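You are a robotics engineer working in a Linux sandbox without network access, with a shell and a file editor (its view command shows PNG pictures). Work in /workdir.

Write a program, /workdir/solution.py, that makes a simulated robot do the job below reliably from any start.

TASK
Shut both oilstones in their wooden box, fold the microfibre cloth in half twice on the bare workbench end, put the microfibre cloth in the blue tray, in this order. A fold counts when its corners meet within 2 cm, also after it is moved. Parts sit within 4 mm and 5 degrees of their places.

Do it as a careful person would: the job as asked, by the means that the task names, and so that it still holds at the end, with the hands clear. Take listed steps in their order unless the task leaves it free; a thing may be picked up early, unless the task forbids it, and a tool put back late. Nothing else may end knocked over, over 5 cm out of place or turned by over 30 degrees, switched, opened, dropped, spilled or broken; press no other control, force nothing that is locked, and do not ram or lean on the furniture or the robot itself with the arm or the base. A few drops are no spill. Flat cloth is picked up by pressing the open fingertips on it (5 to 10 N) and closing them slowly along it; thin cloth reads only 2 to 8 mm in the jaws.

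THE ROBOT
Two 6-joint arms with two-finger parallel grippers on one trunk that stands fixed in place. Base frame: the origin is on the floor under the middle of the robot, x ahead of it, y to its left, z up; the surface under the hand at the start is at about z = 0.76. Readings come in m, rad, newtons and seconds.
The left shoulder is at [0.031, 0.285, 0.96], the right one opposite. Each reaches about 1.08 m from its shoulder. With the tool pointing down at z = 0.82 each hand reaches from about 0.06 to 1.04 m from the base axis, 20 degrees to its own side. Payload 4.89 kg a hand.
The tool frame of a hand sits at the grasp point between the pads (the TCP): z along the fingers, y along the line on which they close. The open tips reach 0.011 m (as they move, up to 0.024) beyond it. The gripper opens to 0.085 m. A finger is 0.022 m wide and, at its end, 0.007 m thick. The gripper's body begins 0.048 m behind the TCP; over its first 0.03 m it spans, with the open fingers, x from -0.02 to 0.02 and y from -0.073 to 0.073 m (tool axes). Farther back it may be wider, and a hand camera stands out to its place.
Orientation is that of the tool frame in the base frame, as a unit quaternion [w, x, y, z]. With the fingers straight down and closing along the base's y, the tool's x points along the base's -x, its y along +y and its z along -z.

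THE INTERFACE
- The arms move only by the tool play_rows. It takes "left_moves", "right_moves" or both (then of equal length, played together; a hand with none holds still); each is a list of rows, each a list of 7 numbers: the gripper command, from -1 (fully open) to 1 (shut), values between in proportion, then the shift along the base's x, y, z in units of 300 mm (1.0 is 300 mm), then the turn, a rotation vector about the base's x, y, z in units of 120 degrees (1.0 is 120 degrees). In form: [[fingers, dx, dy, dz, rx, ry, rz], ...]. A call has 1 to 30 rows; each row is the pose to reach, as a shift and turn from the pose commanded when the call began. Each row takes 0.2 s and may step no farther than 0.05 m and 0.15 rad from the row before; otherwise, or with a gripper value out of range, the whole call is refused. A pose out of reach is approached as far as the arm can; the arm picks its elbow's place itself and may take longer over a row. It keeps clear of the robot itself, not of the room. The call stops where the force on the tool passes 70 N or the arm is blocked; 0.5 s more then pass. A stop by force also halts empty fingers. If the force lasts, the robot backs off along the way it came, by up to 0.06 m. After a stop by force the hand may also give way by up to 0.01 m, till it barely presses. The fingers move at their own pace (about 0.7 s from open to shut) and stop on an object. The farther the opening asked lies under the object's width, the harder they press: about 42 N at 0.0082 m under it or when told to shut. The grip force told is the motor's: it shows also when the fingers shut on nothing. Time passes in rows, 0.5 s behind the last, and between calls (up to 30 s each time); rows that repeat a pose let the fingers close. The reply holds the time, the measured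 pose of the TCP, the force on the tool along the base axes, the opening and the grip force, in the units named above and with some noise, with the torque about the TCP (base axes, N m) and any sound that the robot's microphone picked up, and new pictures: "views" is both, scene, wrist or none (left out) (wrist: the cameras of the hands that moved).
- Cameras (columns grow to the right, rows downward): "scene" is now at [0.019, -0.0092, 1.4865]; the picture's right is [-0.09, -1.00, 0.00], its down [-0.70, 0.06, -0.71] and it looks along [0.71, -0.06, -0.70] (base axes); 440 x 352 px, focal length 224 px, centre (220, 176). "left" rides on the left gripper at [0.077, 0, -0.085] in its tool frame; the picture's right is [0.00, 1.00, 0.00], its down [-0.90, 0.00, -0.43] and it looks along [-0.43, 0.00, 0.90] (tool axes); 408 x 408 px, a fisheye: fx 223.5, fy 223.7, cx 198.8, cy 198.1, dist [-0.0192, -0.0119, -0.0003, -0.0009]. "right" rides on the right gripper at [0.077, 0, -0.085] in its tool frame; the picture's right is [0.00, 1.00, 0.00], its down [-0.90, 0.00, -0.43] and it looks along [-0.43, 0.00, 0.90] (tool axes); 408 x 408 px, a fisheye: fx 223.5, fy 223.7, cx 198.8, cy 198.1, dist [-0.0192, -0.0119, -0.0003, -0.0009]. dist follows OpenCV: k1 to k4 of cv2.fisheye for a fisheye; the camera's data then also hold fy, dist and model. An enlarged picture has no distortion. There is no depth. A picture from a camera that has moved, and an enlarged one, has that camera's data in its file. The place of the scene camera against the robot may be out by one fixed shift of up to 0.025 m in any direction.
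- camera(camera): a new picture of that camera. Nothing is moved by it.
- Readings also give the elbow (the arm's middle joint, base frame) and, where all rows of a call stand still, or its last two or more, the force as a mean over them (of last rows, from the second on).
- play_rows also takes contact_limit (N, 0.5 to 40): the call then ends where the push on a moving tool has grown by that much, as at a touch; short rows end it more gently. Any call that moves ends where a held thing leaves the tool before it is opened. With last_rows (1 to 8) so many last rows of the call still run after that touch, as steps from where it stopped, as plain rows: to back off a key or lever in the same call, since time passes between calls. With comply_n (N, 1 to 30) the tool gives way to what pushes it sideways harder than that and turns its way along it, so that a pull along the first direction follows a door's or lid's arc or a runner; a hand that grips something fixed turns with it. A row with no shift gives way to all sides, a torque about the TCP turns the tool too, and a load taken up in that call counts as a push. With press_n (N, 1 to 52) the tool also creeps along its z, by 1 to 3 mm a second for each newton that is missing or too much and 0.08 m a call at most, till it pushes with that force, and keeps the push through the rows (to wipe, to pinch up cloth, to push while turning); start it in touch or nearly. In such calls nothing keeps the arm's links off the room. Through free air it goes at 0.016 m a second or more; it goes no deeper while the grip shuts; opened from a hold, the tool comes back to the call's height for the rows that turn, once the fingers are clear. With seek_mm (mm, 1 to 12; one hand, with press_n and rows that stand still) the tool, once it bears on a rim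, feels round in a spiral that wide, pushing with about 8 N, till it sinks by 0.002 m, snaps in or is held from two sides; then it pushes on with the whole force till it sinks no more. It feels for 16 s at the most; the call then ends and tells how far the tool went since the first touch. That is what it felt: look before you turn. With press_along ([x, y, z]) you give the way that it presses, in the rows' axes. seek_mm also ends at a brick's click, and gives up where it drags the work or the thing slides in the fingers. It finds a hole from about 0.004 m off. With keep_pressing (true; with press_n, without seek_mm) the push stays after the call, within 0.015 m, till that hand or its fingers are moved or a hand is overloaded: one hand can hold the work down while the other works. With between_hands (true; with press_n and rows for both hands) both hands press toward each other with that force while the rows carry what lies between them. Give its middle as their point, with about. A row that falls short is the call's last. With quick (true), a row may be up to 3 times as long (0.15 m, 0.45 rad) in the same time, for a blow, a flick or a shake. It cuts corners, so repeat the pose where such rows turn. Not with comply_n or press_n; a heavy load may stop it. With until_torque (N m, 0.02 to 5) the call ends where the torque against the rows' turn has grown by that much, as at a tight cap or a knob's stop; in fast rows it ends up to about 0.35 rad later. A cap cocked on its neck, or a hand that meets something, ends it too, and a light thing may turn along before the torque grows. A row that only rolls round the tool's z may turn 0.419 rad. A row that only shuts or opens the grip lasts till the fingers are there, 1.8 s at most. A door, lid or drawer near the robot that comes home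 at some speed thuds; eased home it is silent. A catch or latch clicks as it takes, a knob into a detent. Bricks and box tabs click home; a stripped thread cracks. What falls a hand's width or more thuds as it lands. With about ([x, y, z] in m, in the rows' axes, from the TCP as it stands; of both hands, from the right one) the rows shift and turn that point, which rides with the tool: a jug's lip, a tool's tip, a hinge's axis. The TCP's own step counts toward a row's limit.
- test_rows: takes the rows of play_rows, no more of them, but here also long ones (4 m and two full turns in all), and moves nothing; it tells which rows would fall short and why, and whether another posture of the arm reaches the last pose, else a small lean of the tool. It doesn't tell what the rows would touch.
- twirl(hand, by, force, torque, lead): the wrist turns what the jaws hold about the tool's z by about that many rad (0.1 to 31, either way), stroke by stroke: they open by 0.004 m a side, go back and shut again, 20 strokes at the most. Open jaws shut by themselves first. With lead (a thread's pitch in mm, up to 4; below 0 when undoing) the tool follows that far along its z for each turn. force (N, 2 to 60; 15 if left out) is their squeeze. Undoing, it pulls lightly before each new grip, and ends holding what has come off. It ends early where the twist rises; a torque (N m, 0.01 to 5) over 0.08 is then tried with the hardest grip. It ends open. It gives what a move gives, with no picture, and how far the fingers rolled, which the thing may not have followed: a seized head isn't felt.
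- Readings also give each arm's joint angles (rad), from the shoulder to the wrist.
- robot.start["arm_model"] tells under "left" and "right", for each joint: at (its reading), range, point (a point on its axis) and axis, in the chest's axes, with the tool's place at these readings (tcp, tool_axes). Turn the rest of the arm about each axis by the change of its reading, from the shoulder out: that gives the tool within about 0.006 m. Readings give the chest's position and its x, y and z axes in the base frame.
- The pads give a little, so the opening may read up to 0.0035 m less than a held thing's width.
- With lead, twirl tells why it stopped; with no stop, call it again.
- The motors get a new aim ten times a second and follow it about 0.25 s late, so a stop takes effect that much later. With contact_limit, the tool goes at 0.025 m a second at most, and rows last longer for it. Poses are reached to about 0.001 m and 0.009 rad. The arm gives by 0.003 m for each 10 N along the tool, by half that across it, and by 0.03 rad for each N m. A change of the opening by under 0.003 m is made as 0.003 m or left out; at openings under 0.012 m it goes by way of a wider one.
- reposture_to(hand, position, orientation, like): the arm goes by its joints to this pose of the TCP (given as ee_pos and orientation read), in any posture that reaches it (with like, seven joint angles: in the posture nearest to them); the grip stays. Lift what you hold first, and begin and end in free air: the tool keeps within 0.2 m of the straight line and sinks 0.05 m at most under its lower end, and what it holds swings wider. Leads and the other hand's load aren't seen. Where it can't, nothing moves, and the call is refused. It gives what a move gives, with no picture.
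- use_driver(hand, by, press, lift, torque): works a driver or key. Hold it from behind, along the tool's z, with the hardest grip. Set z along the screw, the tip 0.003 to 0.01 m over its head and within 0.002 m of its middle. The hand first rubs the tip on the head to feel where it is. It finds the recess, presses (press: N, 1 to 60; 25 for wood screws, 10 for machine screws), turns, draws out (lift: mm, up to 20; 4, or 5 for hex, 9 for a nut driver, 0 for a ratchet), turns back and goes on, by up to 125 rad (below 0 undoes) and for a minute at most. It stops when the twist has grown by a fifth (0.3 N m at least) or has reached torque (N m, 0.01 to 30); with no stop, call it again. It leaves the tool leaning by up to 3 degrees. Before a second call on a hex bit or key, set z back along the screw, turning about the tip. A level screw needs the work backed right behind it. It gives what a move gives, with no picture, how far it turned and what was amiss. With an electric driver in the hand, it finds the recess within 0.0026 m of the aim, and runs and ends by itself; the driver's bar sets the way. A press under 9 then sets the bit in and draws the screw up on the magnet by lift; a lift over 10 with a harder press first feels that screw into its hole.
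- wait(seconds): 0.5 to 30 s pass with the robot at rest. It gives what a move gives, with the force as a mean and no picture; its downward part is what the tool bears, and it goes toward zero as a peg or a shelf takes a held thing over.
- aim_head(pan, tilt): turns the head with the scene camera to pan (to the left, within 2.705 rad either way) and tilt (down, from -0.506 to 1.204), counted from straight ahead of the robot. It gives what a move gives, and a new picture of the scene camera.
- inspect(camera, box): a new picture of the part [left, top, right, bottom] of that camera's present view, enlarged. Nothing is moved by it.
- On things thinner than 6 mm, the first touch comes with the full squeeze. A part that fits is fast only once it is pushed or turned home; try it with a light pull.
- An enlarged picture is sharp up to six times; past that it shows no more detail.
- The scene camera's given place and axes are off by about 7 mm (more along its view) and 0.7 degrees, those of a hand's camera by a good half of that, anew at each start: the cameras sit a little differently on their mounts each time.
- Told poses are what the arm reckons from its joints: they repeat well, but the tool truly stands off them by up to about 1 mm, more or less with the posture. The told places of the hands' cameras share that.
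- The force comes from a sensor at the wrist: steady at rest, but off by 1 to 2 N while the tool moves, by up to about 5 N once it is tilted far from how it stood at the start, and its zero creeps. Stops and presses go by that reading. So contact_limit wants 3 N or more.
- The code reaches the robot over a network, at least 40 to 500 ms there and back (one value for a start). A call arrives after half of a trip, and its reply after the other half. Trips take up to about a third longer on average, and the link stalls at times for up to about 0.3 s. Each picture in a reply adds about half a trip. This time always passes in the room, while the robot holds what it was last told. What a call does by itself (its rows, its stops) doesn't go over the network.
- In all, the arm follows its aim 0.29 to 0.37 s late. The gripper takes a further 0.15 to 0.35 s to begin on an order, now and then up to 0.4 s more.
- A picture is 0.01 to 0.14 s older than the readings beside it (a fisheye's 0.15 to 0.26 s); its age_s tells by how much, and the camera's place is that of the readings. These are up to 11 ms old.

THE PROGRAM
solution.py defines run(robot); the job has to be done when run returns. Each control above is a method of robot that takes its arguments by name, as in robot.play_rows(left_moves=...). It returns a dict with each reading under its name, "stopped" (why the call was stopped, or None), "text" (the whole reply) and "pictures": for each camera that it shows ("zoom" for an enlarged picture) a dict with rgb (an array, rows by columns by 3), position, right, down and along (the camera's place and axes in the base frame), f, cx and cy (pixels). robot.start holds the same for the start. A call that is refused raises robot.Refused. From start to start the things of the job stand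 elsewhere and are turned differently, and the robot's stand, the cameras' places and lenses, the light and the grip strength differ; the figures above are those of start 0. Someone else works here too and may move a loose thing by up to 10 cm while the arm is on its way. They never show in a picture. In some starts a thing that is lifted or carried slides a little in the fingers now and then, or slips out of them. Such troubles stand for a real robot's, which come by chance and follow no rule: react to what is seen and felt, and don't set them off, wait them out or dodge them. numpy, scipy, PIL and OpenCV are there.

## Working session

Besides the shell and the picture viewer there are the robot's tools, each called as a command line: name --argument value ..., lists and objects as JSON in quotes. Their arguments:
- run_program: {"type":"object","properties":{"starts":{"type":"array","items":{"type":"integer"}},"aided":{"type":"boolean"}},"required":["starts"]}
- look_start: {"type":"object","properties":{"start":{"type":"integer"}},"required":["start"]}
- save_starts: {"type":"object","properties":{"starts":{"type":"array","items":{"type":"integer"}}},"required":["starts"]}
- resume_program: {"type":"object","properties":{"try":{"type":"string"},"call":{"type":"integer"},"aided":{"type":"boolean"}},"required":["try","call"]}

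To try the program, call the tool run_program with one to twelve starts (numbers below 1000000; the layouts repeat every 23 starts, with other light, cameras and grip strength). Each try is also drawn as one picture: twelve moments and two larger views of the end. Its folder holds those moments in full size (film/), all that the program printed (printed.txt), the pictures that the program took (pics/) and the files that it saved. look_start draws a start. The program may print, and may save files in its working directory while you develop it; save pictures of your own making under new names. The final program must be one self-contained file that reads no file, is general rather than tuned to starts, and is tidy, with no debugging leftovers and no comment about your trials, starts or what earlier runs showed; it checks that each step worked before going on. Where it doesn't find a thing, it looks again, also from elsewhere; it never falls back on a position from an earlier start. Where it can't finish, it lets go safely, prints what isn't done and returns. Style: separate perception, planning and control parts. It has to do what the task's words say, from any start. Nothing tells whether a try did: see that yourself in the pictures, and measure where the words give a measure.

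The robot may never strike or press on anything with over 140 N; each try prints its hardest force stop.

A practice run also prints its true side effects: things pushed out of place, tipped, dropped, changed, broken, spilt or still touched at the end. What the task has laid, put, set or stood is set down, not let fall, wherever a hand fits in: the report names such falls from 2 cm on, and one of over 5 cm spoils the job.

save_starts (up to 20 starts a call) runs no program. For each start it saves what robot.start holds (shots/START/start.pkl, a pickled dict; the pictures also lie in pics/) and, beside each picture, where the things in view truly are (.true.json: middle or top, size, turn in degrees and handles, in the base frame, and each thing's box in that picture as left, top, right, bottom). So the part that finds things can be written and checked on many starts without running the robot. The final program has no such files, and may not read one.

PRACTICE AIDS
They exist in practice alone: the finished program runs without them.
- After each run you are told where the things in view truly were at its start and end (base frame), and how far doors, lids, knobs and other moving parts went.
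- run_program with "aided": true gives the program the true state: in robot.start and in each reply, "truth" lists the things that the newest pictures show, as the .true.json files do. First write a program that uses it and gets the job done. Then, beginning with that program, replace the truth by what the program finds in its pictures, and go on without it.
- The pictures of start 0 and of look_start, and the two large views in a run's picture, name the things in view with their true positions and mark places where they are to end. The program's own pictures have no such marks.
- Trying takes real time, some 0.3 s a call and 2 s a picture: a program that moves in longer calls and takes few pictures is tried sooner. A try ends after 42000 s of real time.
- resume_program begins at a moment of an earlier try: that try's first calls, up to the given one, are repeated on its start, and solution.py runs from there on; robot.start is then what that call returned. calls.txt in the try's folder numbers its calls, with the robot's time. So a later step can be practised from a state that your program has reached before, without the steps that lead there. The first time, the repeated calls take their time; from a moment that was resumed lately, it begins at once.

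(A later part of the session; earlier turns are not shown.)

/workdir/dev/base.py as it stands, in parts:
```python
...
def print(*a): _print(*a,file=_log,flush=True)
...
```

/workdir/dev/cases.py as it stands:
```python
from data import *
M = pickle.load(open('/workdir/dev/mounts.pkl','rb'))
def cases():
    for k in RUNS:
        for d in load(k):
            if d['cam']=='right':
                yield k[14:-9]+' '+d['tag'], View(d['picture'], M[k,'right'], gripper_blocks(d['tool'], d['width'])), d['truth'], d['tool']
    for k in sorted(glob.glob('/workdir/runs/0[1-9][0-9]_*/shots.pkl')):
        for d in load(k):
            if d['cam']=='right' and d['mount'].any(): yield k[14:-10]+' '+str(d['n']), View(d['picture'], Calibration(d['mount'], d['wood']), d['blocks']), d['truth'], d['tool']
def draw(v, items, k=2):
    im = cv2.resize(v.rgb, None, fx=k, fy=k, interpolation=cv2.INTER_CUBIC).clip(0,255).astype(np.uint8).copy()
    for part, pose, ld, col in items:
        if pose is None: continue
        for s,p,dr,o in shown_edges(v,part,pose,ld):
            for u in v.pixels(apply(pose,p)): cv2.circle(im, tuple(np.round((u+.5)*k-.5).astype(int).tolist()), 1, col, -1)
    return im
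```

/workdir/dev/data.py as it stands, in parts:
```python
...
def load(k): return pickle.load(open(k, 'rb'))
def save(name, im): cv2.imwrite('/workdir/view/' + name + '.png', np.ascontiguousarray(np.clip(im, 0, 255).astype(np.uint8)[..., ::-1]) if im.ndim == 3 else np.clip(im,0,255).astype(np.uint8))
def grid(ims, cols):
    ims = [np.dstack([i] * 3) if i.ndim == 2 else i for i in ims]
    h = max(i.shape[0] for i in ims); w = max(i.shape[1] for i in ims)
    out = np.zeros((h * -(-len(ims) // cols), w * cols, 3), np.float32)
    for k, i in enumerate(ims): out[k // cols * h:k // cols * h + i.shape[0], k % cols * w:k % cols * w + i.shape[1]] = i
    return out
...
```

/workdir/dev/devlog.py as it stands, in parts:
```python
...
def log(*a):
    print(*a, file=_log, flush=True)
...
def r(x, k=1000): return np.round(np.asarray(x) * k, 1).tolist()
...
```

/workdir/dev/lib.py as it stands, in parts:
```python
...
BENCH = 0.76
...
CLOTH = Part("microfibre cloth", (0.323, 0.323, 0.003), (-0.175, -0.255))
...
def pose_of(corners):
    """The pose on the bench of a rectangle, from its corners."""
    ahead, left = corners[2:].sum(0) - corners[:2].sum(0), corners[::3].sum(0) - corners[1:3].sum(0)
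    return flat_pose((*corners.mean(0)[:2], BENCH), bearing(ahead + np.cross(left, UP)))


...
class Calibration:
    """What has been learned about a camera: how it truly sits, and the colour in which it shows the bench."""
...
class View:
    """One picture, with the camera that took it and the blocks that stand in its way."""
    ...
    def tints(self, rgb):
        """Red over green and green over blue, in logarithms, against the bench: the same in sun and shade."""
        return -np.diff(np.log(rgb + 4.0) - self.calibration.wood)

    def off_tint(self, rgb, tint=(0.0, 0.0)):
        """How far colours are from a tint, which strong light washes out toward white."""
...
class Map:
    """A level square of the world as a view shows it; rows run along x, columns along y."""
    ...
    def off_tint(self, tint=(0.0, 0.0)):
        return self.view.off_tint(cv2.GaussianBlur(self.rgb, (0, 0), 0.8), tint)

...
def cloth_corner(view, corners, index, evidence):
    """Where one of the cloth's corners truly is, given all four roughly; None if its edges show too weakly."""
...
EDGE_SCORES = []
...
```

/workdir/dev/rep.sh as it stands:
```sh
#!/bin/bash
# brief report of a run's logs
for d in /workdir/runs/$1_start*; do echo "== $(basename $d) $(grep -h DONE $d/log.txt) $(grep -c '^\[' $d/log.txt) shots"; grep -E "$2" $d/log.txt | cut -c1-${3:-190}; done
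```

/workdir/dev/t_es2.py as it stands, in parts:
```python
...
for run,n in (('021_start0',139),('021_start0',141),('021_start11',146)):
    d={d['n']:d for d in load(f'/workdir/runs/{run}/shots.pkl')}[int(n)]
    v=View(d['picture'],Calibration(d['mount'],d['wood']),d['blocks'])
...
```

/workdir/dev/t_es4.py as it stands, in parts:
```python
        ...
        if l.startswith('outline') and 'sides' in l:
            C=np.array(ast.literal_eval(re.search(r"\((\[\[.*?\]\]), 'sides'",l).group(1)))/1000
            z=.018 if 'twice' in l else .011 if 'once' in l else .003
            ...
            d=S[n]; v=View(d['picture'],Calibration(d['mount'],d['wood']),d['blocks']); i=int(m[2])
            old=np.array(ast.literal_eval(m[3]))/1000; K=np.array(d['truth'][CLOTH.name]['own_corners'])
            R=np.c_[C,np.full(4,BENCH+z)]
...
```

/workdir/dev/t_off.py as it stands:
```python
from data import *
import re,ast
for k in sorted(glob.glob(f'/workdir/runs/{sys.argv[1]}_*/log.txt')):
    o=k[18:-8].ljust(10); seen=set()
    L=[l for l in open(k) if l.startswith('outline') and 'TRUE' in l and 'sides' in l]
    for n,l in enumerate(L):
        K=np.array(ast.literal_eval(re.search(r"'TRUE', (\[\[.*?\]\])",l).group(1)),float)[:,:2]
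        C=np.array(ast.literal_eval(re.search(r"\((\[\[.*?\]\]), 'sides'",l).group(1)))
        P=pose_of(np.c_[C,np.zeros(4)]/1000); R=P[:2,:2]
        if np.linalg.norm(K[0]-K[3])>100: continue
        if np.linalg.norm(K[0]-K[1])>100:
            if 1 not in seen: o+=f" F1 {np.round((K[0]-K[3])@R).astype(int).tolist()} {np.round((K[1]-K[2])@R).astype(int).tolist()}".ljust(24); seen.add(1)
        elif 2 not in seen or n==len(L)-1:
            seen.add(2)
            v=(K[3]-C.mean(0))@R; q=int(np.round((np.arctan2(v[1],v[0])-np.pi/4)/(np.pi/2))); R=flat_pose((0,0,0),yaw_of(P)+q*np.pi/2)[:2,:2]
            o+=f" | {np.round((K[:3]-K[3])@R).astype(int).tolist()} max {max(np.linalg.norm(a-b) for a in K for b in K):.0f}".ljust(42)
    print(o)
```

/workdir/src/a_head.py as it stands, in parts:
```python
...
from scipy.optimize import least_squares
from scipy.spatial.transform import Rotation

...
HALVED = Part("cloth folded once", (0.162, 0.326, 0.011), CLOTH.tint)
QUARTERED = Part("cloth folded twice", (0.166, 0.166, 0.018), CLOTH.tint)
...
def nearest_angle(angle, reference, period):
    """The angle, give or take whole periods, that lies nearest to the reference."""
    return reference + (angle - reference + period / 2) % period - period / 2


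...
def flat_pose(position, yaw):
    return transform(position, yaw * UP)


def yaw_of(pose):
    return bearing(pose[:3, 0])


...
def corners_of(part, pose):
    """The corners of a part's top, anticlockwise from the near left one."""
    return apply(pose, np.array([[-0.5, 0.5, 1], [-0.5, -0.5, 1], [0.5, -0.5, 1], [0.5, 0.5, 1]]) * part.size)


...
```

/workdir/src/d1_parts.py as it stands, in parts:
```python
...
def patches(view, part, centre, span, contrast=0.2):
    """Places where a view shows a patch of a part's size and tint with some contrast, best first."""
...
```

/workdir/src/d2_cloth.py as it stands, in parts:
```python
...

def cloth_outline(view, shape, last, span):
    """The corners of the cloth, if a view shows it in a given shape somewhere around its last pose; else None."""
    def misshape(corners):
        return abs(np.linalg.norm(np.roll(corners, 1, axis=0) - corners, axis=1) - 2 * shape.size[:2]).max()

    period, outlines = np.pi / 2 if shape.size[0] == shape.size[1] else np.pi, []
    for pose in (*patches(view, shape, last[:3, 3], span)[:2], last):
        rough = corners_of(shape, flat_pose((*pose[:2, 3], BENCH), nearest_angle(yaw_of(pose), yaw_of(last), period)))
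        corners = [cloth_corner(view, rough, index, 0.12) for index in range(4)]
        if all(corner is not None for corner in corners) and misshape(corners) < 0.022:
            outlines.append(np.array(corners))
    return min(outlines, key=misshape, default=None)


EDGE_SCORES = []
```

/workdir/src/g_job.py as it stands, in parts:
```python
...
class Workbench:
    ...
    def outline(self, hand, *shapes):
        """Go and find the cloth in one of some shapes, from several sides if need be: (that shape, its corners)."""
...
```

run_program --starts '[67,27,29]' --aided true

```text
start 67: the program ran to its end; ended at 295 s after 145 calls; force stops 0; side effects: none; picture: runs/024_start67/film.png
truly, at the start (base frame, m): wooden box middle [0.884, -0.08, 0.769], turned -21.0 degrees; long oilstone middle [0.69, -0.259, 0.776], turned -83.0 degrees; short oilstone middle [0.702, -0.361, 0.776], turned -83.0 degrees; wooden lid middle [0.794, -0.295, 0.775], turned -87.0 degrees; microfibre cloth middle [0.755, 0.179, 0.763], its own corners [[0.591, 0.35, 0.763], [0.586, 0.027, 0.764], [0.909, 0.015, 0.763], [0.914, 0.338, 0.765]], 100% lying open; bare workbench end top [0.76, -0.04, 0.76], turned -90.0 degrees; hone tray top [0.745, -0.304, 0.764], turned -85.0 degrees; blue tray middle [0.745, -0.304, 0.77], turned -85.0 degrees; charger clip jaw middle [0.86, 0.42, 0.772], turned to -0.0 degrees (shut 0.0, open 22.0); charger clip middle [0.861, 0.417, 0.766], turned -80.0 degrees
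truly, at the end (base frame, m): wooden box middle [0.884, -0.08, 0.769], turned -21.0 degrees; wooden lid middle [0.885, -0.079, 0.789], turned 158.0 degrees; microfibre cloth middle [0.74, -0.307, 0.777], its own corners [[0.809, -0.216, 0.774], [0.802, -0.212, 0.778], [0.8, -0.22, 0.788], [0.808, -0.221, 0.768]], 26% lying open; bare workbench end top [0.76, -0.04, 0.76], turned -90.0 degrees; hone tray top [0.745, -0.304, 0.764], turned -85.0 degrees; blue tray middle [0.745, -0.304, 0.77], turned -85.0 degrees
truly, parts that move: charger clip jaw turns from 0 (shut) to 22 (open) degrees: -0 at the start, -0 to -0 on the way, -0 at the end
All done.

start 27: the program ran to its end; ended at 319 s after 143 calls; force stops 0; side effects: none; picture: runs/024_start27/film.png
truly, at the start (base frame, m): wooden box middle [0.941, -0.167, 0.769], turned -3.0 degrees; long oilstone middle [0.821, -0.322, 0.776], turned -173.0 degrees; short oilstone middle [0.718, -0.333, 0.776], turned -173.0 degrees; wooden lid middle [0.785, -0.426, 0.775], turned -177.0 degrees; microfibre cloth middle [0.787, 0.144, 0.763], its own corners [[0.62, 0.312, 0.763], [0.621, -0.011, 0.764], [0.944, -0.017, 0.763], [0.943, 0.306, 0.765]], 100% lying open; bare workbench end top [0.81, -0.09, 0.76], turned -90.0 degrees; hone tray top [0.775, -0.377, 0.764], turned -175.0 degrees; blue tray middle [0.775, -0.377, 0.77], turned -175.0 degrees
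truly, at the end (base frame, m): wooden box middle [0.942, -0.167, 0.769], turned -3.0 degrees; wooden lid middle [0.942, -0.166, 0.789], turned 178.0 degrees; microfibre cloth middle [0.77, -0.378, 0.777], its own corners [[0.834, -0.291, 0.774], [0.832, -0.284, 0.78], [0.839, -0.298, 0.788], [0.83, -0.282, 0.769]], 26% lying open; bare workbench end top [0.81, -0.09, 0.76], turned -90.0 degrees; hone tray top [0.775, -0.377, 0.764], turned -175.0 degrees; blue tray middle [0.775, -0.377, 0.77], turned -175.0 degrees
truly, parts that move: charger clip jaw turns from 0 (shut) to 22 (open) degrees: -0 at the start, -0 to -0 on the way, -0 at the end
All done.

start 29: the program ran to its end; ended at 376 s after 158 calls; force stops 0; side effects: none; picture: runs/024_start29/film.png
truly, at the start (base frame, m): wooden box middle [0.911, -0.178, 0.769], turned -90.0 degrees; long oilstone middle [0.592, -0.269, 0.776], turned -85.0 degrees; short oilstone middle [0.6, -0.372, 0.776], turned -85.0 degrees; wooden lid middle [0.695, -0.308, 0.775], turned -89.0 degrees; microfibre cloth middle [0.683, 0.15, 0.763], its own corners [[0.513, 0.315, 0.763], [0.52, -0.009, 0.764], [0.843, -0.008, 0.763], [0.836, 0.315, 0.765]], 100% lying open; bare workbench end top [0.71, -0.04, 0.76], turned -90.0 degrees; hone tray top [0.645, -0.316, 0.764], turned -87.0 degrees; blue tray middle [0.645, -0.316, 0.77], turned -87.0 degrees; charger clip jaw middle [0.81, 0.42, 0.772], turned to -0.0 degrees (shut 0.0, open 22.0); charger clip middle [0.811, 0.417, 0.766], turned -80.0 degrees; charger lead middle [0.782, 0.533, 0.786]
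truly, at the end (base frame, m): wooden box middle [0.911, -0.178, 0.769], turned -90.0 degrees; wooden lid middle [0.911, -0.177, 0.789], turned -90.0 degrees; microfibre cloth middle [0.642, -0.313, 0.777], its own corners [[0.72, -0.238, 0.773], [0.721, -0.232, 0.78], [0.724, -0.239, 0.786], [0.715, -0.231, 0.768]], 26% lying open; bare workbench end top [0.71, -0.04, 0.76], turned -90.0 degrees; hone tray top [0.645, -0.316, 0.764], turned -87.0 degrees; blue tray middle [0.645, -0.316, 0.77], turned -87.0 degrees; charger clip jaw middle [0.81, 0.42, 0.772], turned to -0.0 degrees (shut 0.0, open 22.0); charger clip middle [0.811, 0.417, 0.766], turned -80.0 degrees; charger lead middle [0.782, 0.533, 0.786]
truly, parts that move: charger clip jaw turns from 0 (shut) to 22 (open) degrees: -0 at the start, -0 to -0 on the way, -0 at the end
All done.
```

```bash
cd /workdir; cd dev; python t_off.py 024; cd ..; bash dev/rep.sh 024 "patch|overview|TROUBLE|MISS|STOP" 150; for s in 67 29; do sed -n '/cal left/,$p' runs/024_start$s/log.txt | grep -vE "^(\[|spot|  carried|  touch)" | sed -E "s/\(.TRUE.*//; s/\(\[\[.*sides.,//" | cut -c1-140; done
```

```text
start27    F1 [-1, 5] [-2, 6]      | [[1, 4], [-1, 9], [2, -2]] max 11       | [[2, -10], [2, -2], [6, -17]] max 18   
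start29    F1 [0, 5] [0, 9]        | [[2, 6], [3, 11], [5, 6]] max 11        | [[5, -7], [6, -1], [9, -8]] max 12     
start67    F1 [0, 9] [6, 12]       | [[1, 8], [-4, 12], [-10, 7]] max 13     | [[2, 5], [-4, 10], [-8, 2]] max 11     
== 024_start27 DONE 315.0 44 shots
  patch blue tray 0.56
  patch microfibre cloth 0.52
  patch blue tray 0.8
  patch microfibre cloth 1.13
overview [784.0, -382.3] [796.8, 134.5]
  STOP 59 stopped in row 5 (right hand): the held thing left the tool; the commanded pose is now the measured one
TROUBLE the wooden lid was lost or held up on its way
== 024_start29 DONE 372.2 51 shots
  patch blue tray 0.56
  patch microfibre cloth 0.55
  patch blue tray 0.89
  patch microfibre cloth 0.85
overview [639.0, -324.3] [689.2, 148.0]
  STOP 60 stopped in row 7 (right hand): the held thing left the tool; the commanded pose is now the measured one
TROUBLE the wooden lid was lost or held up on its way
spot blue tray 0.64 0.0 [644.4, -316.3, 760.0] 3.6 0.0 moved 0.6 ERR ([-0.6, -0.3, 0.0], 0.6, 0) MISS
== 024_start67 DONE 291.5 47 shots
  patch blue tray 0.48
  patch microfibre cloth 0.39
  patch blue tray 0.78
  patch microfibre cloth 0.66
overview [745.3, -314.7] [769.9, 174.9]
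cal left [-1.9, -3.7, -2.0, -1.7, 5.5, -11.5] [0.05 0.11]
  no microfibre cloth ('scores', (0.1, 0.81))
  no cloth folded once ('scores', (0.01, 0.81))
  no cloth folded twice ('scores', (0.02, 0.81))
outline None 
  no microfibre cloth ('scores', (0.0, 0.75))
  no cloth folded once ('scores', (0.01, 0.75))
  no cloth folded twice ('scores', (0.0, 0.76))
outline None 
  no microfibre cloth ('scores', (0.01, 0.76))
  no cloth folded once ('scores', (0.01, 0.77))
  no cloth folded twice ('scores', (0.01, 0.77))
outline None 
  no microfibre cloth ('scores', (0.0, 0.78))
  no cloth folded once ('scores', (0.0, 0.79))
  no cloth folded twice ('scores', (0.01, 0.79))
outline None 
  no microfibre cloth ('scores', (0.01, 0.74))
  no cloth folded once ('scores', (0.01, 0.74))
  no cloth folded twice ('scores', (0.02, 0.74))
outline None 
outline microfibre cloth  [321.0, 326.8, 323.1, 326.4]) ('scores', (0.06, 0.8)) 
  sight left 0 ([589.2, 351.4], [0.1, 2.8], 'ERR', [[-1.8, 1.4]]) ('scores', (0.63, 0.82))
  sight right 1 ([584.0, 26.7], [-1.8, -0.9], 'ERR', [[-2.0, -0.3]]) ('scores', (0.82, 0.86))
  sight left 0 ([588.9, 353.4], [-0.2, 4.8], 'ERR', [[-2.1, 3.4]]) ('scores', (0.82, 0.86))
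  sight right 1 ([585.1, 27.7], [-0.7, 0.1], 'ERR', [[-1.9, 0.7]]) ('scores', (0.72, 0.86))
  pinched [7.3, 5.6]
  sight left 3 ([784.5, 345.0], [-1.0, 2.5], 'ERR', [[3.5, 3.0]]) ('scores', (0.75, 0.8))
  sight right 2 None ('scores', (0.16, 0.47))
  no microfibre cloth ('scores', (0.02, 0.83))
outline cloth folded once  [327.6, 171.1, 326.8, 158.1]) ('scores', (0.01, 0.82)) 
  sight left 2 ([790.9, 18.4], [0.7, -6.7], 'ERR', [[6.9, -12.6], [12.9, -0.6]]) ('scores', (0.59, 0.75))
  sight left 2 ([792.5, 19.3], [2.3, -5.8], 'ERR', [[8.5, -10.7], [14.5, 0.3]]) ('scores', (0.34, 0.65))
  pinched [6.9]
  sight left 3 ([785.4, 336.9], [3.7, 1.2], 'ERR', [[3.4, 0.9], [3.4, 8.9]]) ('scores', (0.58, 0.85))
  no microfibre cloth ('scores', (0.0, 0.86))
  no cloth folded once ('scores', (0.0, 0.8))
outline cloth folded twice  [160.1, 171.0, 165.1, 160.6]) ('scores', (0.0, 0.81)) 
STEP fold the cloth twice 125 250.5
outline cloth folded twice  [164.3, 171.8, 167.2, 160.5]) ('scores', (0.06, 0.86)) 
in tray [[-67.7, 656.2], [-74.5, 492.1], [96.6, 476.8], [92.4, 643.9]]
  sight right 1 ([626.5, 182.9], [-1.1, 4.9], 'ERR', []) ('scores', (0.67, 0.85))
  pinched [11.6]
outline cloth folded twice  [160.1, 170.7, 169.6, 163.9]) ('scores', (0.04, 0.88)) 
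in tray [[-95.4, 78.1], [-78.9, -81.1], [91.8, -78.1], [68.1, 89.8]]
STEP put the cloth in the tray 144 291.5
DONE 291.5
cal left [-0.9, -2.5, -3.0, 0.3, 5.3, 4.2] [0.16 0.26]
  no microfibre cloth ('scores', (0.0, 0.81))
  no cloth folded once ('scores', (0.01, 0.81))
  no cloth folded twice ('scores', (0.01, 0.82))
outline None 
  no microfibre cloth ('scores', (0.01, 0.78))
  no cloth folded once ('scores', (0.01, 0.78))
  no cloth folded twice ('scores', (0.01, 0.78))
outline None 
outline microfibre cloth  [324.0, 327.8, 324.4, 326.6]) ('scores', (0.0, 0.84)) 
  sight left 0 ([512.4, 317.2], [0.5, -0.3], 'ERR', [[-0.6, 2.2]]) ('scores', (0.8, 0.85))
  sight right 1 ([517.8, -7.4], [-2.7, -1.0], 'ERR', [[-2.2, 1.6]]) ('scores', (0.78, 0.86))
  sight left 0 ([511.2, 318.3], [-0.7, 0.8], 'ERR', [[-1.8, 3.3]]) ('scores', (0.67, 0.87))
  sight right 1 ([519.7, -7.4], [-0.8, -1.0], 'ERR', [[-1.3, 1.6]]) ('scores', (0.71, 0.86))
  pinched [7.6, 7.6]
  sight left 3 ([707.4, 317.5], [-1.1, 2.5], 'ERR', [[4.4, 1.5]]) ('scores', (0.82, 0.86))
  sight right 2 ([713.3, -7.4], [-5.0, 1.9], 'ERR', [[0.3, 0.6]]) ('scores', (0.59, 0.71))
  no microfibre cloth ('scores', (0.02, 0.83))
outline cloth folded once  [326.2, 158.1, 320.5, 157.0]) ('scores', (0.01, 0.84)) 
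  sight left 2 ([717.9, -8.6], [5.9, -9.8], 'ERR', [[4.9, -9.6], [4.9, -0.6]]) ('scores', (0.62, 0.68))
  sight left 2 ([717.7, -8.5], [5.6, -9.8], 'ERR', [[5.7, -9.5], [4.7, -0.5]]) ('scores', (0.27, 0.67))
  pinched [6.4]
  sight left 3 ([711.5, 305.2], [6.5, -0.4], 'ERR', [[5.5, 1.2], [5.5, 6.2]]) ('scores', (0.51, 0.86))
  no microfibre cloth ('scores', (0.01, 0.8))
  no cloth folded once ('scores', (0.01, 0.82))
outline cloth folded twice  [166.9, 171.2, 164.2, 162.9]) ('scores', (0.06, 0.83)) 
STEP fold the cloth twice 136 321.2
outline cloth folded twice  [168.9, 172.0, 167.3, 162.9]) ('scores', (0.0, 0.88)) 
in tray [[-58.4, 636.6], [-63.7, 467.7], [108.1, 460.1], [104.3, 627.4]]
  sight right 1 ([553.5, 153.5], [-0.2, 7.1], 'ERR', []) ('scores', (0.6, 0.88))
  pinched [10.8]
outline cloth folded twice  [180.2, 171.4, 185.8, 169.5]) ('scores', (0.05, 0.87)) 
in tray [[-78.1, 107.0], [-86.9, -73.0], [84.4, -81.0], [91.4, 104.7]]
STEP put the cloth in the tray 157 372.2
DONE 372.2
```

```bash
cd /workdir/dev; cat > t_es5.py <<'E'
from cases import *
import sys
ims=[]
for a in sys.argv[1:]:
    run,n=a.split(':')
    d={d['n']:d for d in load(f'/workdir/runs/{run}/shots.pkl')}[int(n)]
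    v=View(d['picture'],Calibration(d['mount'],d['wood']),d['blocks'])
    K=np.array(d['truth'][CLOTH.name]['own_corners']); c=K.mean(0); K[:,2]=BENCH+.003
    sc=[]
    for i in range(4): lib.EDGE_SCORES.clear(); x=cloth_corner(v,K,i,0); sc.append((list(lib.EDGE_SCORES),r((x-K[i])[:2])))
    print(a,sc,[r((p-pose_of(K))[:2,3]) for p in patches(v,CLOTH,c,.5)[:2]])
    m=Map(v,c,BENCH+.003,.46,.00115); im=m.rgb.copy()*(.6+.4*m.seen[...,None])
    t=v.tints(cv2.GaussianBlur(m.rgb,(0,0),1.3))
    ims+=[im,m.off_tint(CLOTH.tint)*2000,(-t[...,0]+.05)*900,(-t[...,1]+.05)*900]
save('out',grid(ims,4))
E
grep -A14 "cal left" ../runs/024_start67/log.txt | grep '^\[' | tr '\n' ' ';grep -A14 "cal left" ../runs/024_start29/log.txt | grep '^\[' | tr '\n' ' '; python - <<'E'
import subprocess,re
a=[]
for s,k in (('67',2),('29',1)):
    L=open(f'../runs/024_start{s}/log.txt').read().split('cal left')[1]
    a+=[f'024_start{s}:{n}' for n in re.findall(r'^\[(\d+) ',L,re.M)[:k]]
subprocess.run(['python','t_es5.py',*a])
E
```

```text
[81 left t=155.3] [83 left t=158.6] [85 left t=162.2] [98 left t=227.6] [100 left t=231.6] [102 left t=236.1] [104 left t=241.3] 024_start67:81 [([0.5, 0.73, 0.54, 0.74], [-2.5, 0.1]), ([0.31, 0.13, 0.34, 0.14], [3.2, 0.9]), ([0.6, 0.31, 0.62, 0.29], [3.9, 0.9]), ([0.76, 0.78, 0.79, 0.81], [1.1, 1.7])] [[-7.7, -7.7]]
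024_start67:83 [([0.29, 0.61, 0.32, 0.64], [-1.0, 0.9]), ([0.15, 0.03, 0.27, 0.03], [27.1, 0.4]), ([0.47, 0.14, 0.47, 0.12], [6.2, -11.2]), ([0.71, 0.72, 0.75, 0.75], [1.1, 1.7])] [[-7.7, -7.7], [-34.7, -250.0]]
024_start29:98 [([0.69, 0.77, 0.72, 0.8], [-0.9, 1.8]), ([0.27, 0.61, 0.19, 0.75], [-23.9, 1.0]), ([0.5, 0.62, 0.51, 0.63], [2.0, -1.0]), ([0.77, 0.76, 0.81, 0.8], [2.0, 1.9])] [[5.7, 5.7], [5.7, -250.0]]
```

View /workdir/view/out.png

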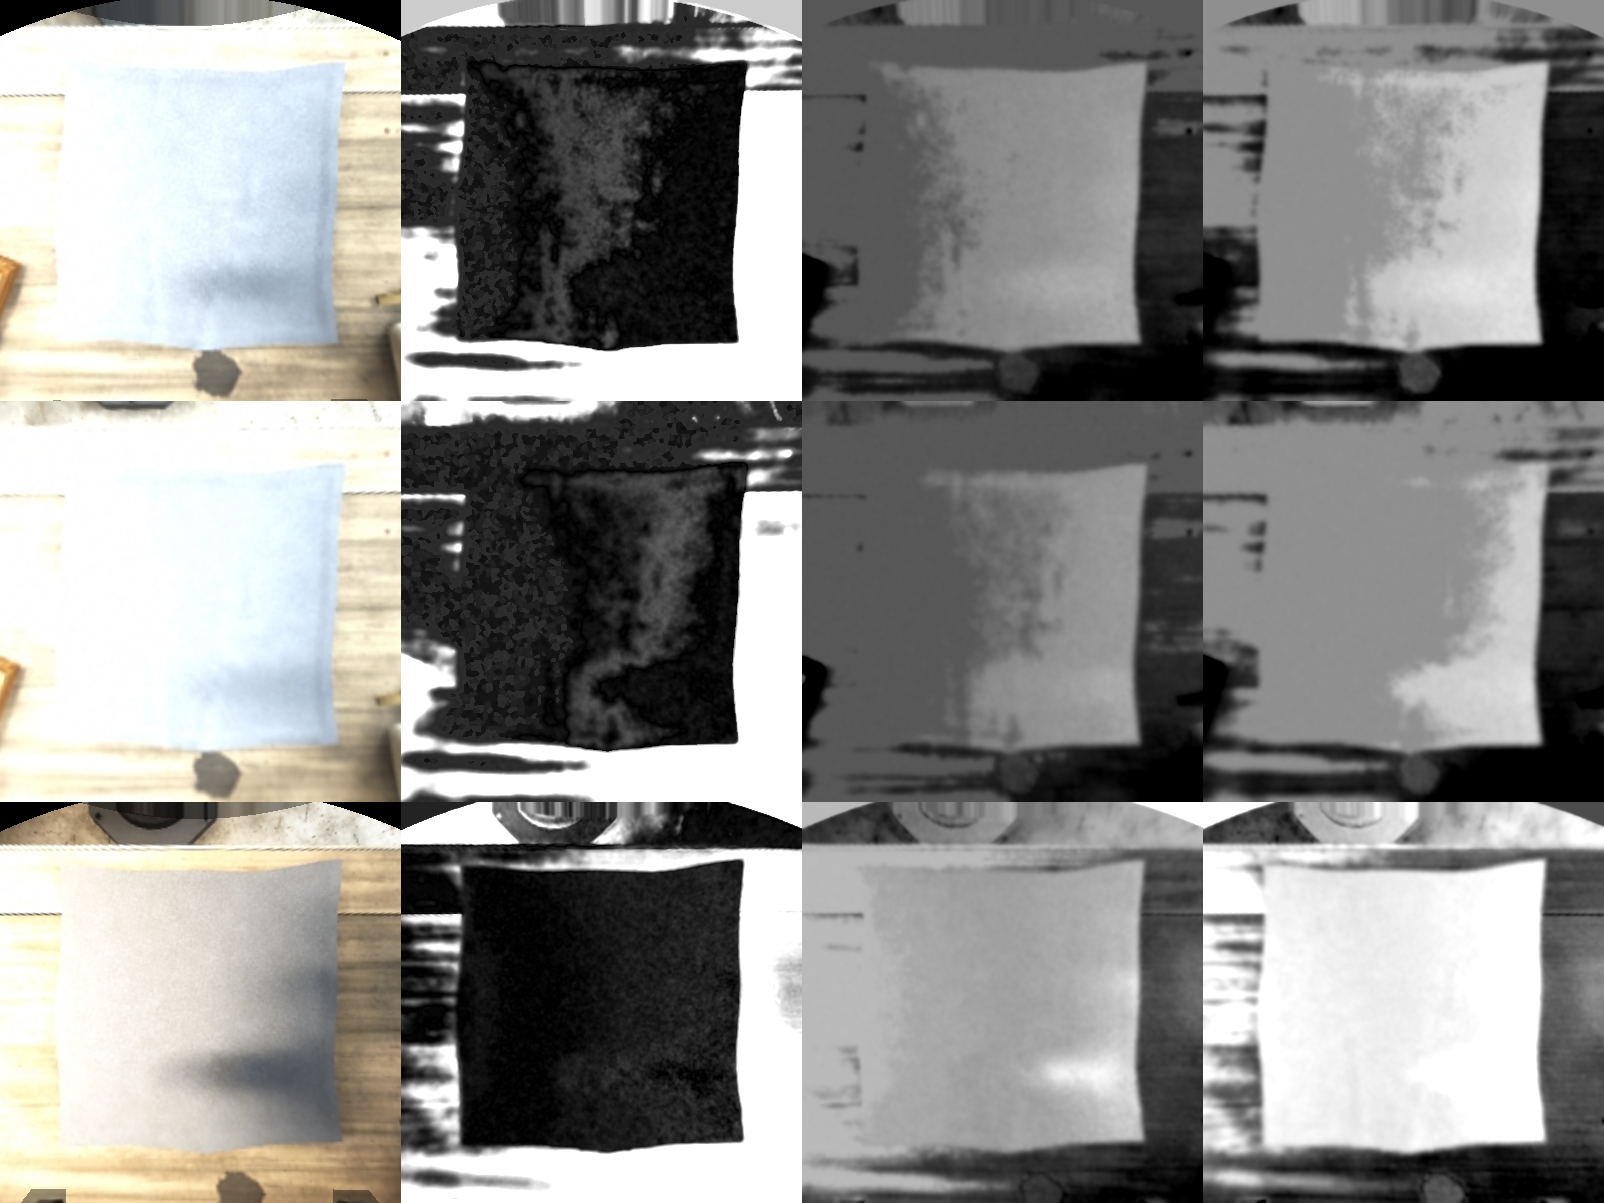

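```bash
cd /workdir; python - <<'E'
p='src/d2_cloth.py'; s=open(p).read()
a=s.index('def cloth_outline'); b=s.index('EDGE_SCORES = []')
s=s[:a]+'''def misshape(shape, corners):
    """By how much the sides and diagonals of an outline differ from those of a shape."""
    return abs(pdist(corners) - pdist(corners_of(shape, np.eye(4)))).max()


def cloth_outline(view, shape, last, span):
    """The corners of the cloth, if a view shows it in a given shape somewhere around its last pose; else None.

    Where glare swallows one corner the other three will do, if they fit the shape more closely."""
    period, outlines = np.pi / 2 if shape.size[0] == shape.size[1] else np.pi, []
    for pose in (*patches(view, shape, last[:3, 3], span)[:2], last):
        rough = corners_of(shape, flat_pose((*pose[:2, 3], BENCH), nearest_angle(yaw_of(pose), yaw_of(last), period)))
        found = [cloth_corner(view, rough, index, 0.12) for index in range(4)]
        corners = np.array([np.full(3, np.nan) if corner is None else corner for corner in found])
        outlines.append((misshape(shape, corners), corners))
        for index in range(4):
            completed = corners.copy()
            completed[index] = corners[index - 1] - corners[index - 2] + corners[index - 3]
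            outlines.append((misshape(shape, completed) + 0.01, completed))
    return min((outline for outline in outlines if outline[0] < 0.024), key=lambda outline: outline[0], default=(0, None))[1]


'''+s[b:]
open(p,'w').write(s)
p='src/a_head.py'; s=open(p).read()
s=s.replace("from scipy.spatial.transform import Rotation","from scipy.spatial.distance import pdist\nfrom scipy.spatial.transform import Rotation")
open(p,'w').write(s)
E
cd dev; cat > t_cl4.py <<'E'
from cases import *
import sys
from multiprocessing import Pool
def one(k):
    rows=[]
    for d in load(k):
        if d['cam']=='scene' or not d['mount'].any() or CLOTH.name not in d['truth'] or d['tool'][2,3]<.93: continue
        t=d['truth'][CLOTH.name]; K=np.array(t['own_corners']); c=np.array(t['centre'])
        if np.linalg.norm((d['tool'][:3,3]-c)[:2])>.17: continue
        shape=CLOTH if np.linalg.norm(K[0]-K[3])>.3 else HALVED if np.linalg.norm(K[0]-K[1])>.3 else QUARTERED
        if shape is CLOTH and d['cam']!='left': continue
        v=View(d['picture'],Calibration(d['mount'],d['wood']),d['blocks'])
        tag=shape.name+(' tray' if c[1]<-.2 else '')
        for sh in (CLOTH,HALVED,QUARTERED):
            if sh is not shape and c[1]<-.2: continue
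            C=cloth_outline(v,sh,flat_pose(c+(.006,.008,0),.05),.4)
            if sh is not shape:
                if C is not None: print('FALSE',k[14:-10],d['n'],tag,sh.name)
                continue
            if C is None: print('NONE',k[14:-10],d['n'],tag); continue
            three=np.linalg.norm(C[0]-C[1]+C[2]-C[3])<1e-9
            err=max(np.linalg.norm((C-p)[:,:2],axis=1).min() for p in K)
            rows.append((tag,misshape(shape,C),three,np.linalg.norm((C.mean(0)-c)[:2]),err))
            if misshape(shape,C)>.015: print(k[14:-10],d['n'],tag,r(misshape(shape,C)),r(err))
    return rows
rows=sum(Pool(4).map(one,sorted(glob.glob('/workdir/runs/0[12][0-9]_*/shots.pkl'))),[])
for tag in sorted({x[0] for x in rows}):
    R=[x for x in rows if x[0]==tag]
    print(tag,len(R),'misshape',r(np.percentile([x[1] for x in R],[50,90,100])),'three',sum(x[2] for x in R),'centre',r(max(x[3] for x in R)),'err',r(np.percentile([x[4] for x in R],[50,90,100])))
E
time python t_cl4.py
```

```text
021_start0 137 cloth folded twice tray 23.5 15.6
021_start0 139 cloth folded twice tray 22.8 14.5
021_start0 143 cloth folded twice tray 15.6 18.5
FALSE 023_start77 82 microfibre cloth cloth folded once
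NONE 019_start0 128 cloth folded twice tray
019_start0 138 cloth folded twice tray 17.1 15.2
NONE 023_start48 127 cloth folded twice tray
023_start48 129 cloth folded twice tray 23.5 32.7
023_start48 131 cloth folded twice tray 22.9 33.6
024_start29 153 cloth folded twice tray 20.3 33.5
NONE 024_start29 155 cloth folded twice tray
024_start29 157 cloth folded twice tray 20.3 33.5
NONE 024_start67 83 microfibre cloth
NONE 024_start67 85 microfibre cloth
NONE 024_start67 87 microfibre cloth
cloth folded once 30 misshape [5.9, 9.6, 12.2] three 0 centre 5.4 err [7.9, 10.6, 13.9]
cloth folded twice 60 misshape [8.0, 10.3, 14.8] three 1 centre 8.3 err [12.6, 18.6, 45.1]
cloth folded twice tray 64 misshape [10.5, 16.6, 23.5] three 5 centre 21.2 err [13.9, 26.8, 36.6]
microfibre cloth 60 misshape [9.2, 11.4, 13.8] three 2 centre 8.6 err [3.9, 6.2, 10.9]
real	1m55.362s
user	3m45.344s
sys	0m1.131s
```

```bash
cd /workdir/dev; cat > t_tow2.py <<'E'
from data import *
import re,ast
for k in sorted(sum((glob.glob(f'/workdir/runs/{x}_*/log.txt') for x in sys.argv[1:]),[])):
    T=open(k).read()
    if 'STEP put the cloth' not in T: continue
    L=[l for l in T.split('\n') if l.startswith('outline') and 'twice' in l and 'sides' in l]
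    O=[]
    for l in (L[1],L[-1]):
        K=np.array(ast.literal_eval(re.search(r"'TRUE', (\[\[.*?\]\])",l).group(1)),float)[:,:2]
        C=np.array(ast.literal_eval(re.search(r"\((\[\[.*?\]\]), 'sides'",l).group(1)))
        P=pose_of(np.c_[C,np.zeros(4)]/1000); R=P[:2,:2]
        v=(K[3]-C.mean(0))@R; q=int(np.round((np.arctan2(v[1],v[0])-np.pi/4)/(np.pi/2))); yaw=yaw_of(P)+q*np.pi/2; R=flat_pose((0,0,0),yaw)[:2,:2]
        O.append(((K[:3]-K[3])@R,yaw,C.mean(0),(K[3]-C.mean(0))@R))
    tail=T[T.index('STEP fold'):]
    tray=ast.literal_eval(re.findall(r'in tray (.*)',tail)[-1])
    print(k[14:-8].ljust(12),'shift',np.round(O[1][0]-O[0][0])[:,1],np.round(O[1][0]-O[0][0])[:,0],'turn',round(np.degrees(O[1][1]-O[0][1])),'move',np.round(O[1][2]-O[0][2]),'K3',np.round(O[0][3]),np.round(O[1][3]),re.findall(r'touch right (\S+)',tail),re.findall(r'pinched (\S+)',tail))
E
python t_tow2.py 019 021 023 024
```

```text
021_start0   shift [ 1. -1. -2.] [0. 3. 4.] turn -6 move [  -8. -561.] K3 [73. 74.] [74. 79.] ['13.3'] ['[10.8]']
021_start1   shift [-1. -1. -2.] [3. 2. 5.] turn 5 move [ -25. -533.] K3 [72. 75.] [69. 78.] ['11.1'] ['[10.9]']
021_start11  shift [-3. -3. -3.] [2. 1. 3.] turn -9 move [  -8. -591.] K3 [82. 67.] [87. 68.] ['13.0'] ['[10.4]']
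021_start12  shift [-2. -2. -4.] [-1. -2.  1.] turn 4 move [  81. -549.] K3 [77. 69.] [77. 71.] ['13.1'] ['[10.0]']
021_start14  shift [ -9. -10. -13.] [2. 4. 8.] turn 77 move [ 192. -571.] K3 [75. 71.] [69. 81.] ['13.2'] ['[10.5]']
021_start16  shift [-10. -13.  19.] [ 2.  2. 15.] turn 72 move [ 148. -591.] K3 [74. 66.] [74. 79.] ['12.1'] ['[10.7]']
023_start48  shift [-3. -0. -2.] [ 2. -0.  4.] turn -1 move [   6. -537.] K3 [79. 71.] [73. 73.] ['12.7'] ['[10.4]']
023_start50  shift [-12. -10. -12.] [-0.  1.  2.] turn 7 move [  40. -613.] K3 [75. 69.] [72. 81.] ['11.4'] ['[9.9]']
023_start52  shift [-11. -14. -17.] [1. 2. 3.] turn 1 move [  10. -544.] K3 [72. 64.] [69. 77.] ['14.0'] ['[10.1]']
023_start56  shift [-3. -2. -5.] [1. 0. 1.] turn -6 move [   0. -603.] K3 [73. 72.] [75. 77.] ['13.3'] ['[11.1]']
023_start59  shift [-12. -15. -17.] [5. 6. 8.] turn -8 move [  -9. -505.] K3 [72. 68.] [67. 82.] ['12.7'] ['[10.1]']
023_start61  shift [4. 4. 1.] [1. 1. 8.] turn -4 move [  14. -570.] K3 [75. 66.] [74. 65.] ['12.8'] ['[10.8]']
023_start63  shift [-1. -1. -3.] [1. 0. 3.] turn -5 move [  55. -588.] K3 [82. 69.] [78. 69.] ['12.5'] ['[11.2]']
023_start65  shift [-14. -14. -17.] [2. 2. 3.] turn 2 move [ -17. -540.] K3 [75. 63.] [74. 58.] ['13.0'] ['[10.7]']
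023_start66  shift [-2. -1. -3.] [3. 3. 5.] turn -9 move [  19. -550.] K3 [80. 71.] [76. 74.] ['12.9'] ['[12.5]']
023_start68  shift [-13. -12. -15.] [1. 1. 4.] turn -12 move [  24. -585.] K3 [75. 70.] [71. 79.] ['12.7'] ['[10.4]']
023_start77  shift [-2. -2. -4.] [4. 3. 6.] turn 1 move [   0. -543.] K3 [75. 72.] [70. 76.] ['12.2'] ['[11.2]']
024_start27  shift [-14. -11. -15.] [1. 2. 4.] turn 9 move [  38. -601.] K3 [74. 72.] [71. 85.] ['11.8'] ['[10.0]']
024_start29  shift [-13. -12. -14.] [3. 3. 4.] turn -1 move [  11. -534.] K3 [72. 69.] [70. 70.] ['13.4'] ['[10.8]']
024_start67  shift [-3. -2. -4.] [0. 0. 2.] turn 7 move [  35. -564.] K3 [79. 68.] [79. 70.] ['13.1'] ['[11.6]']
```

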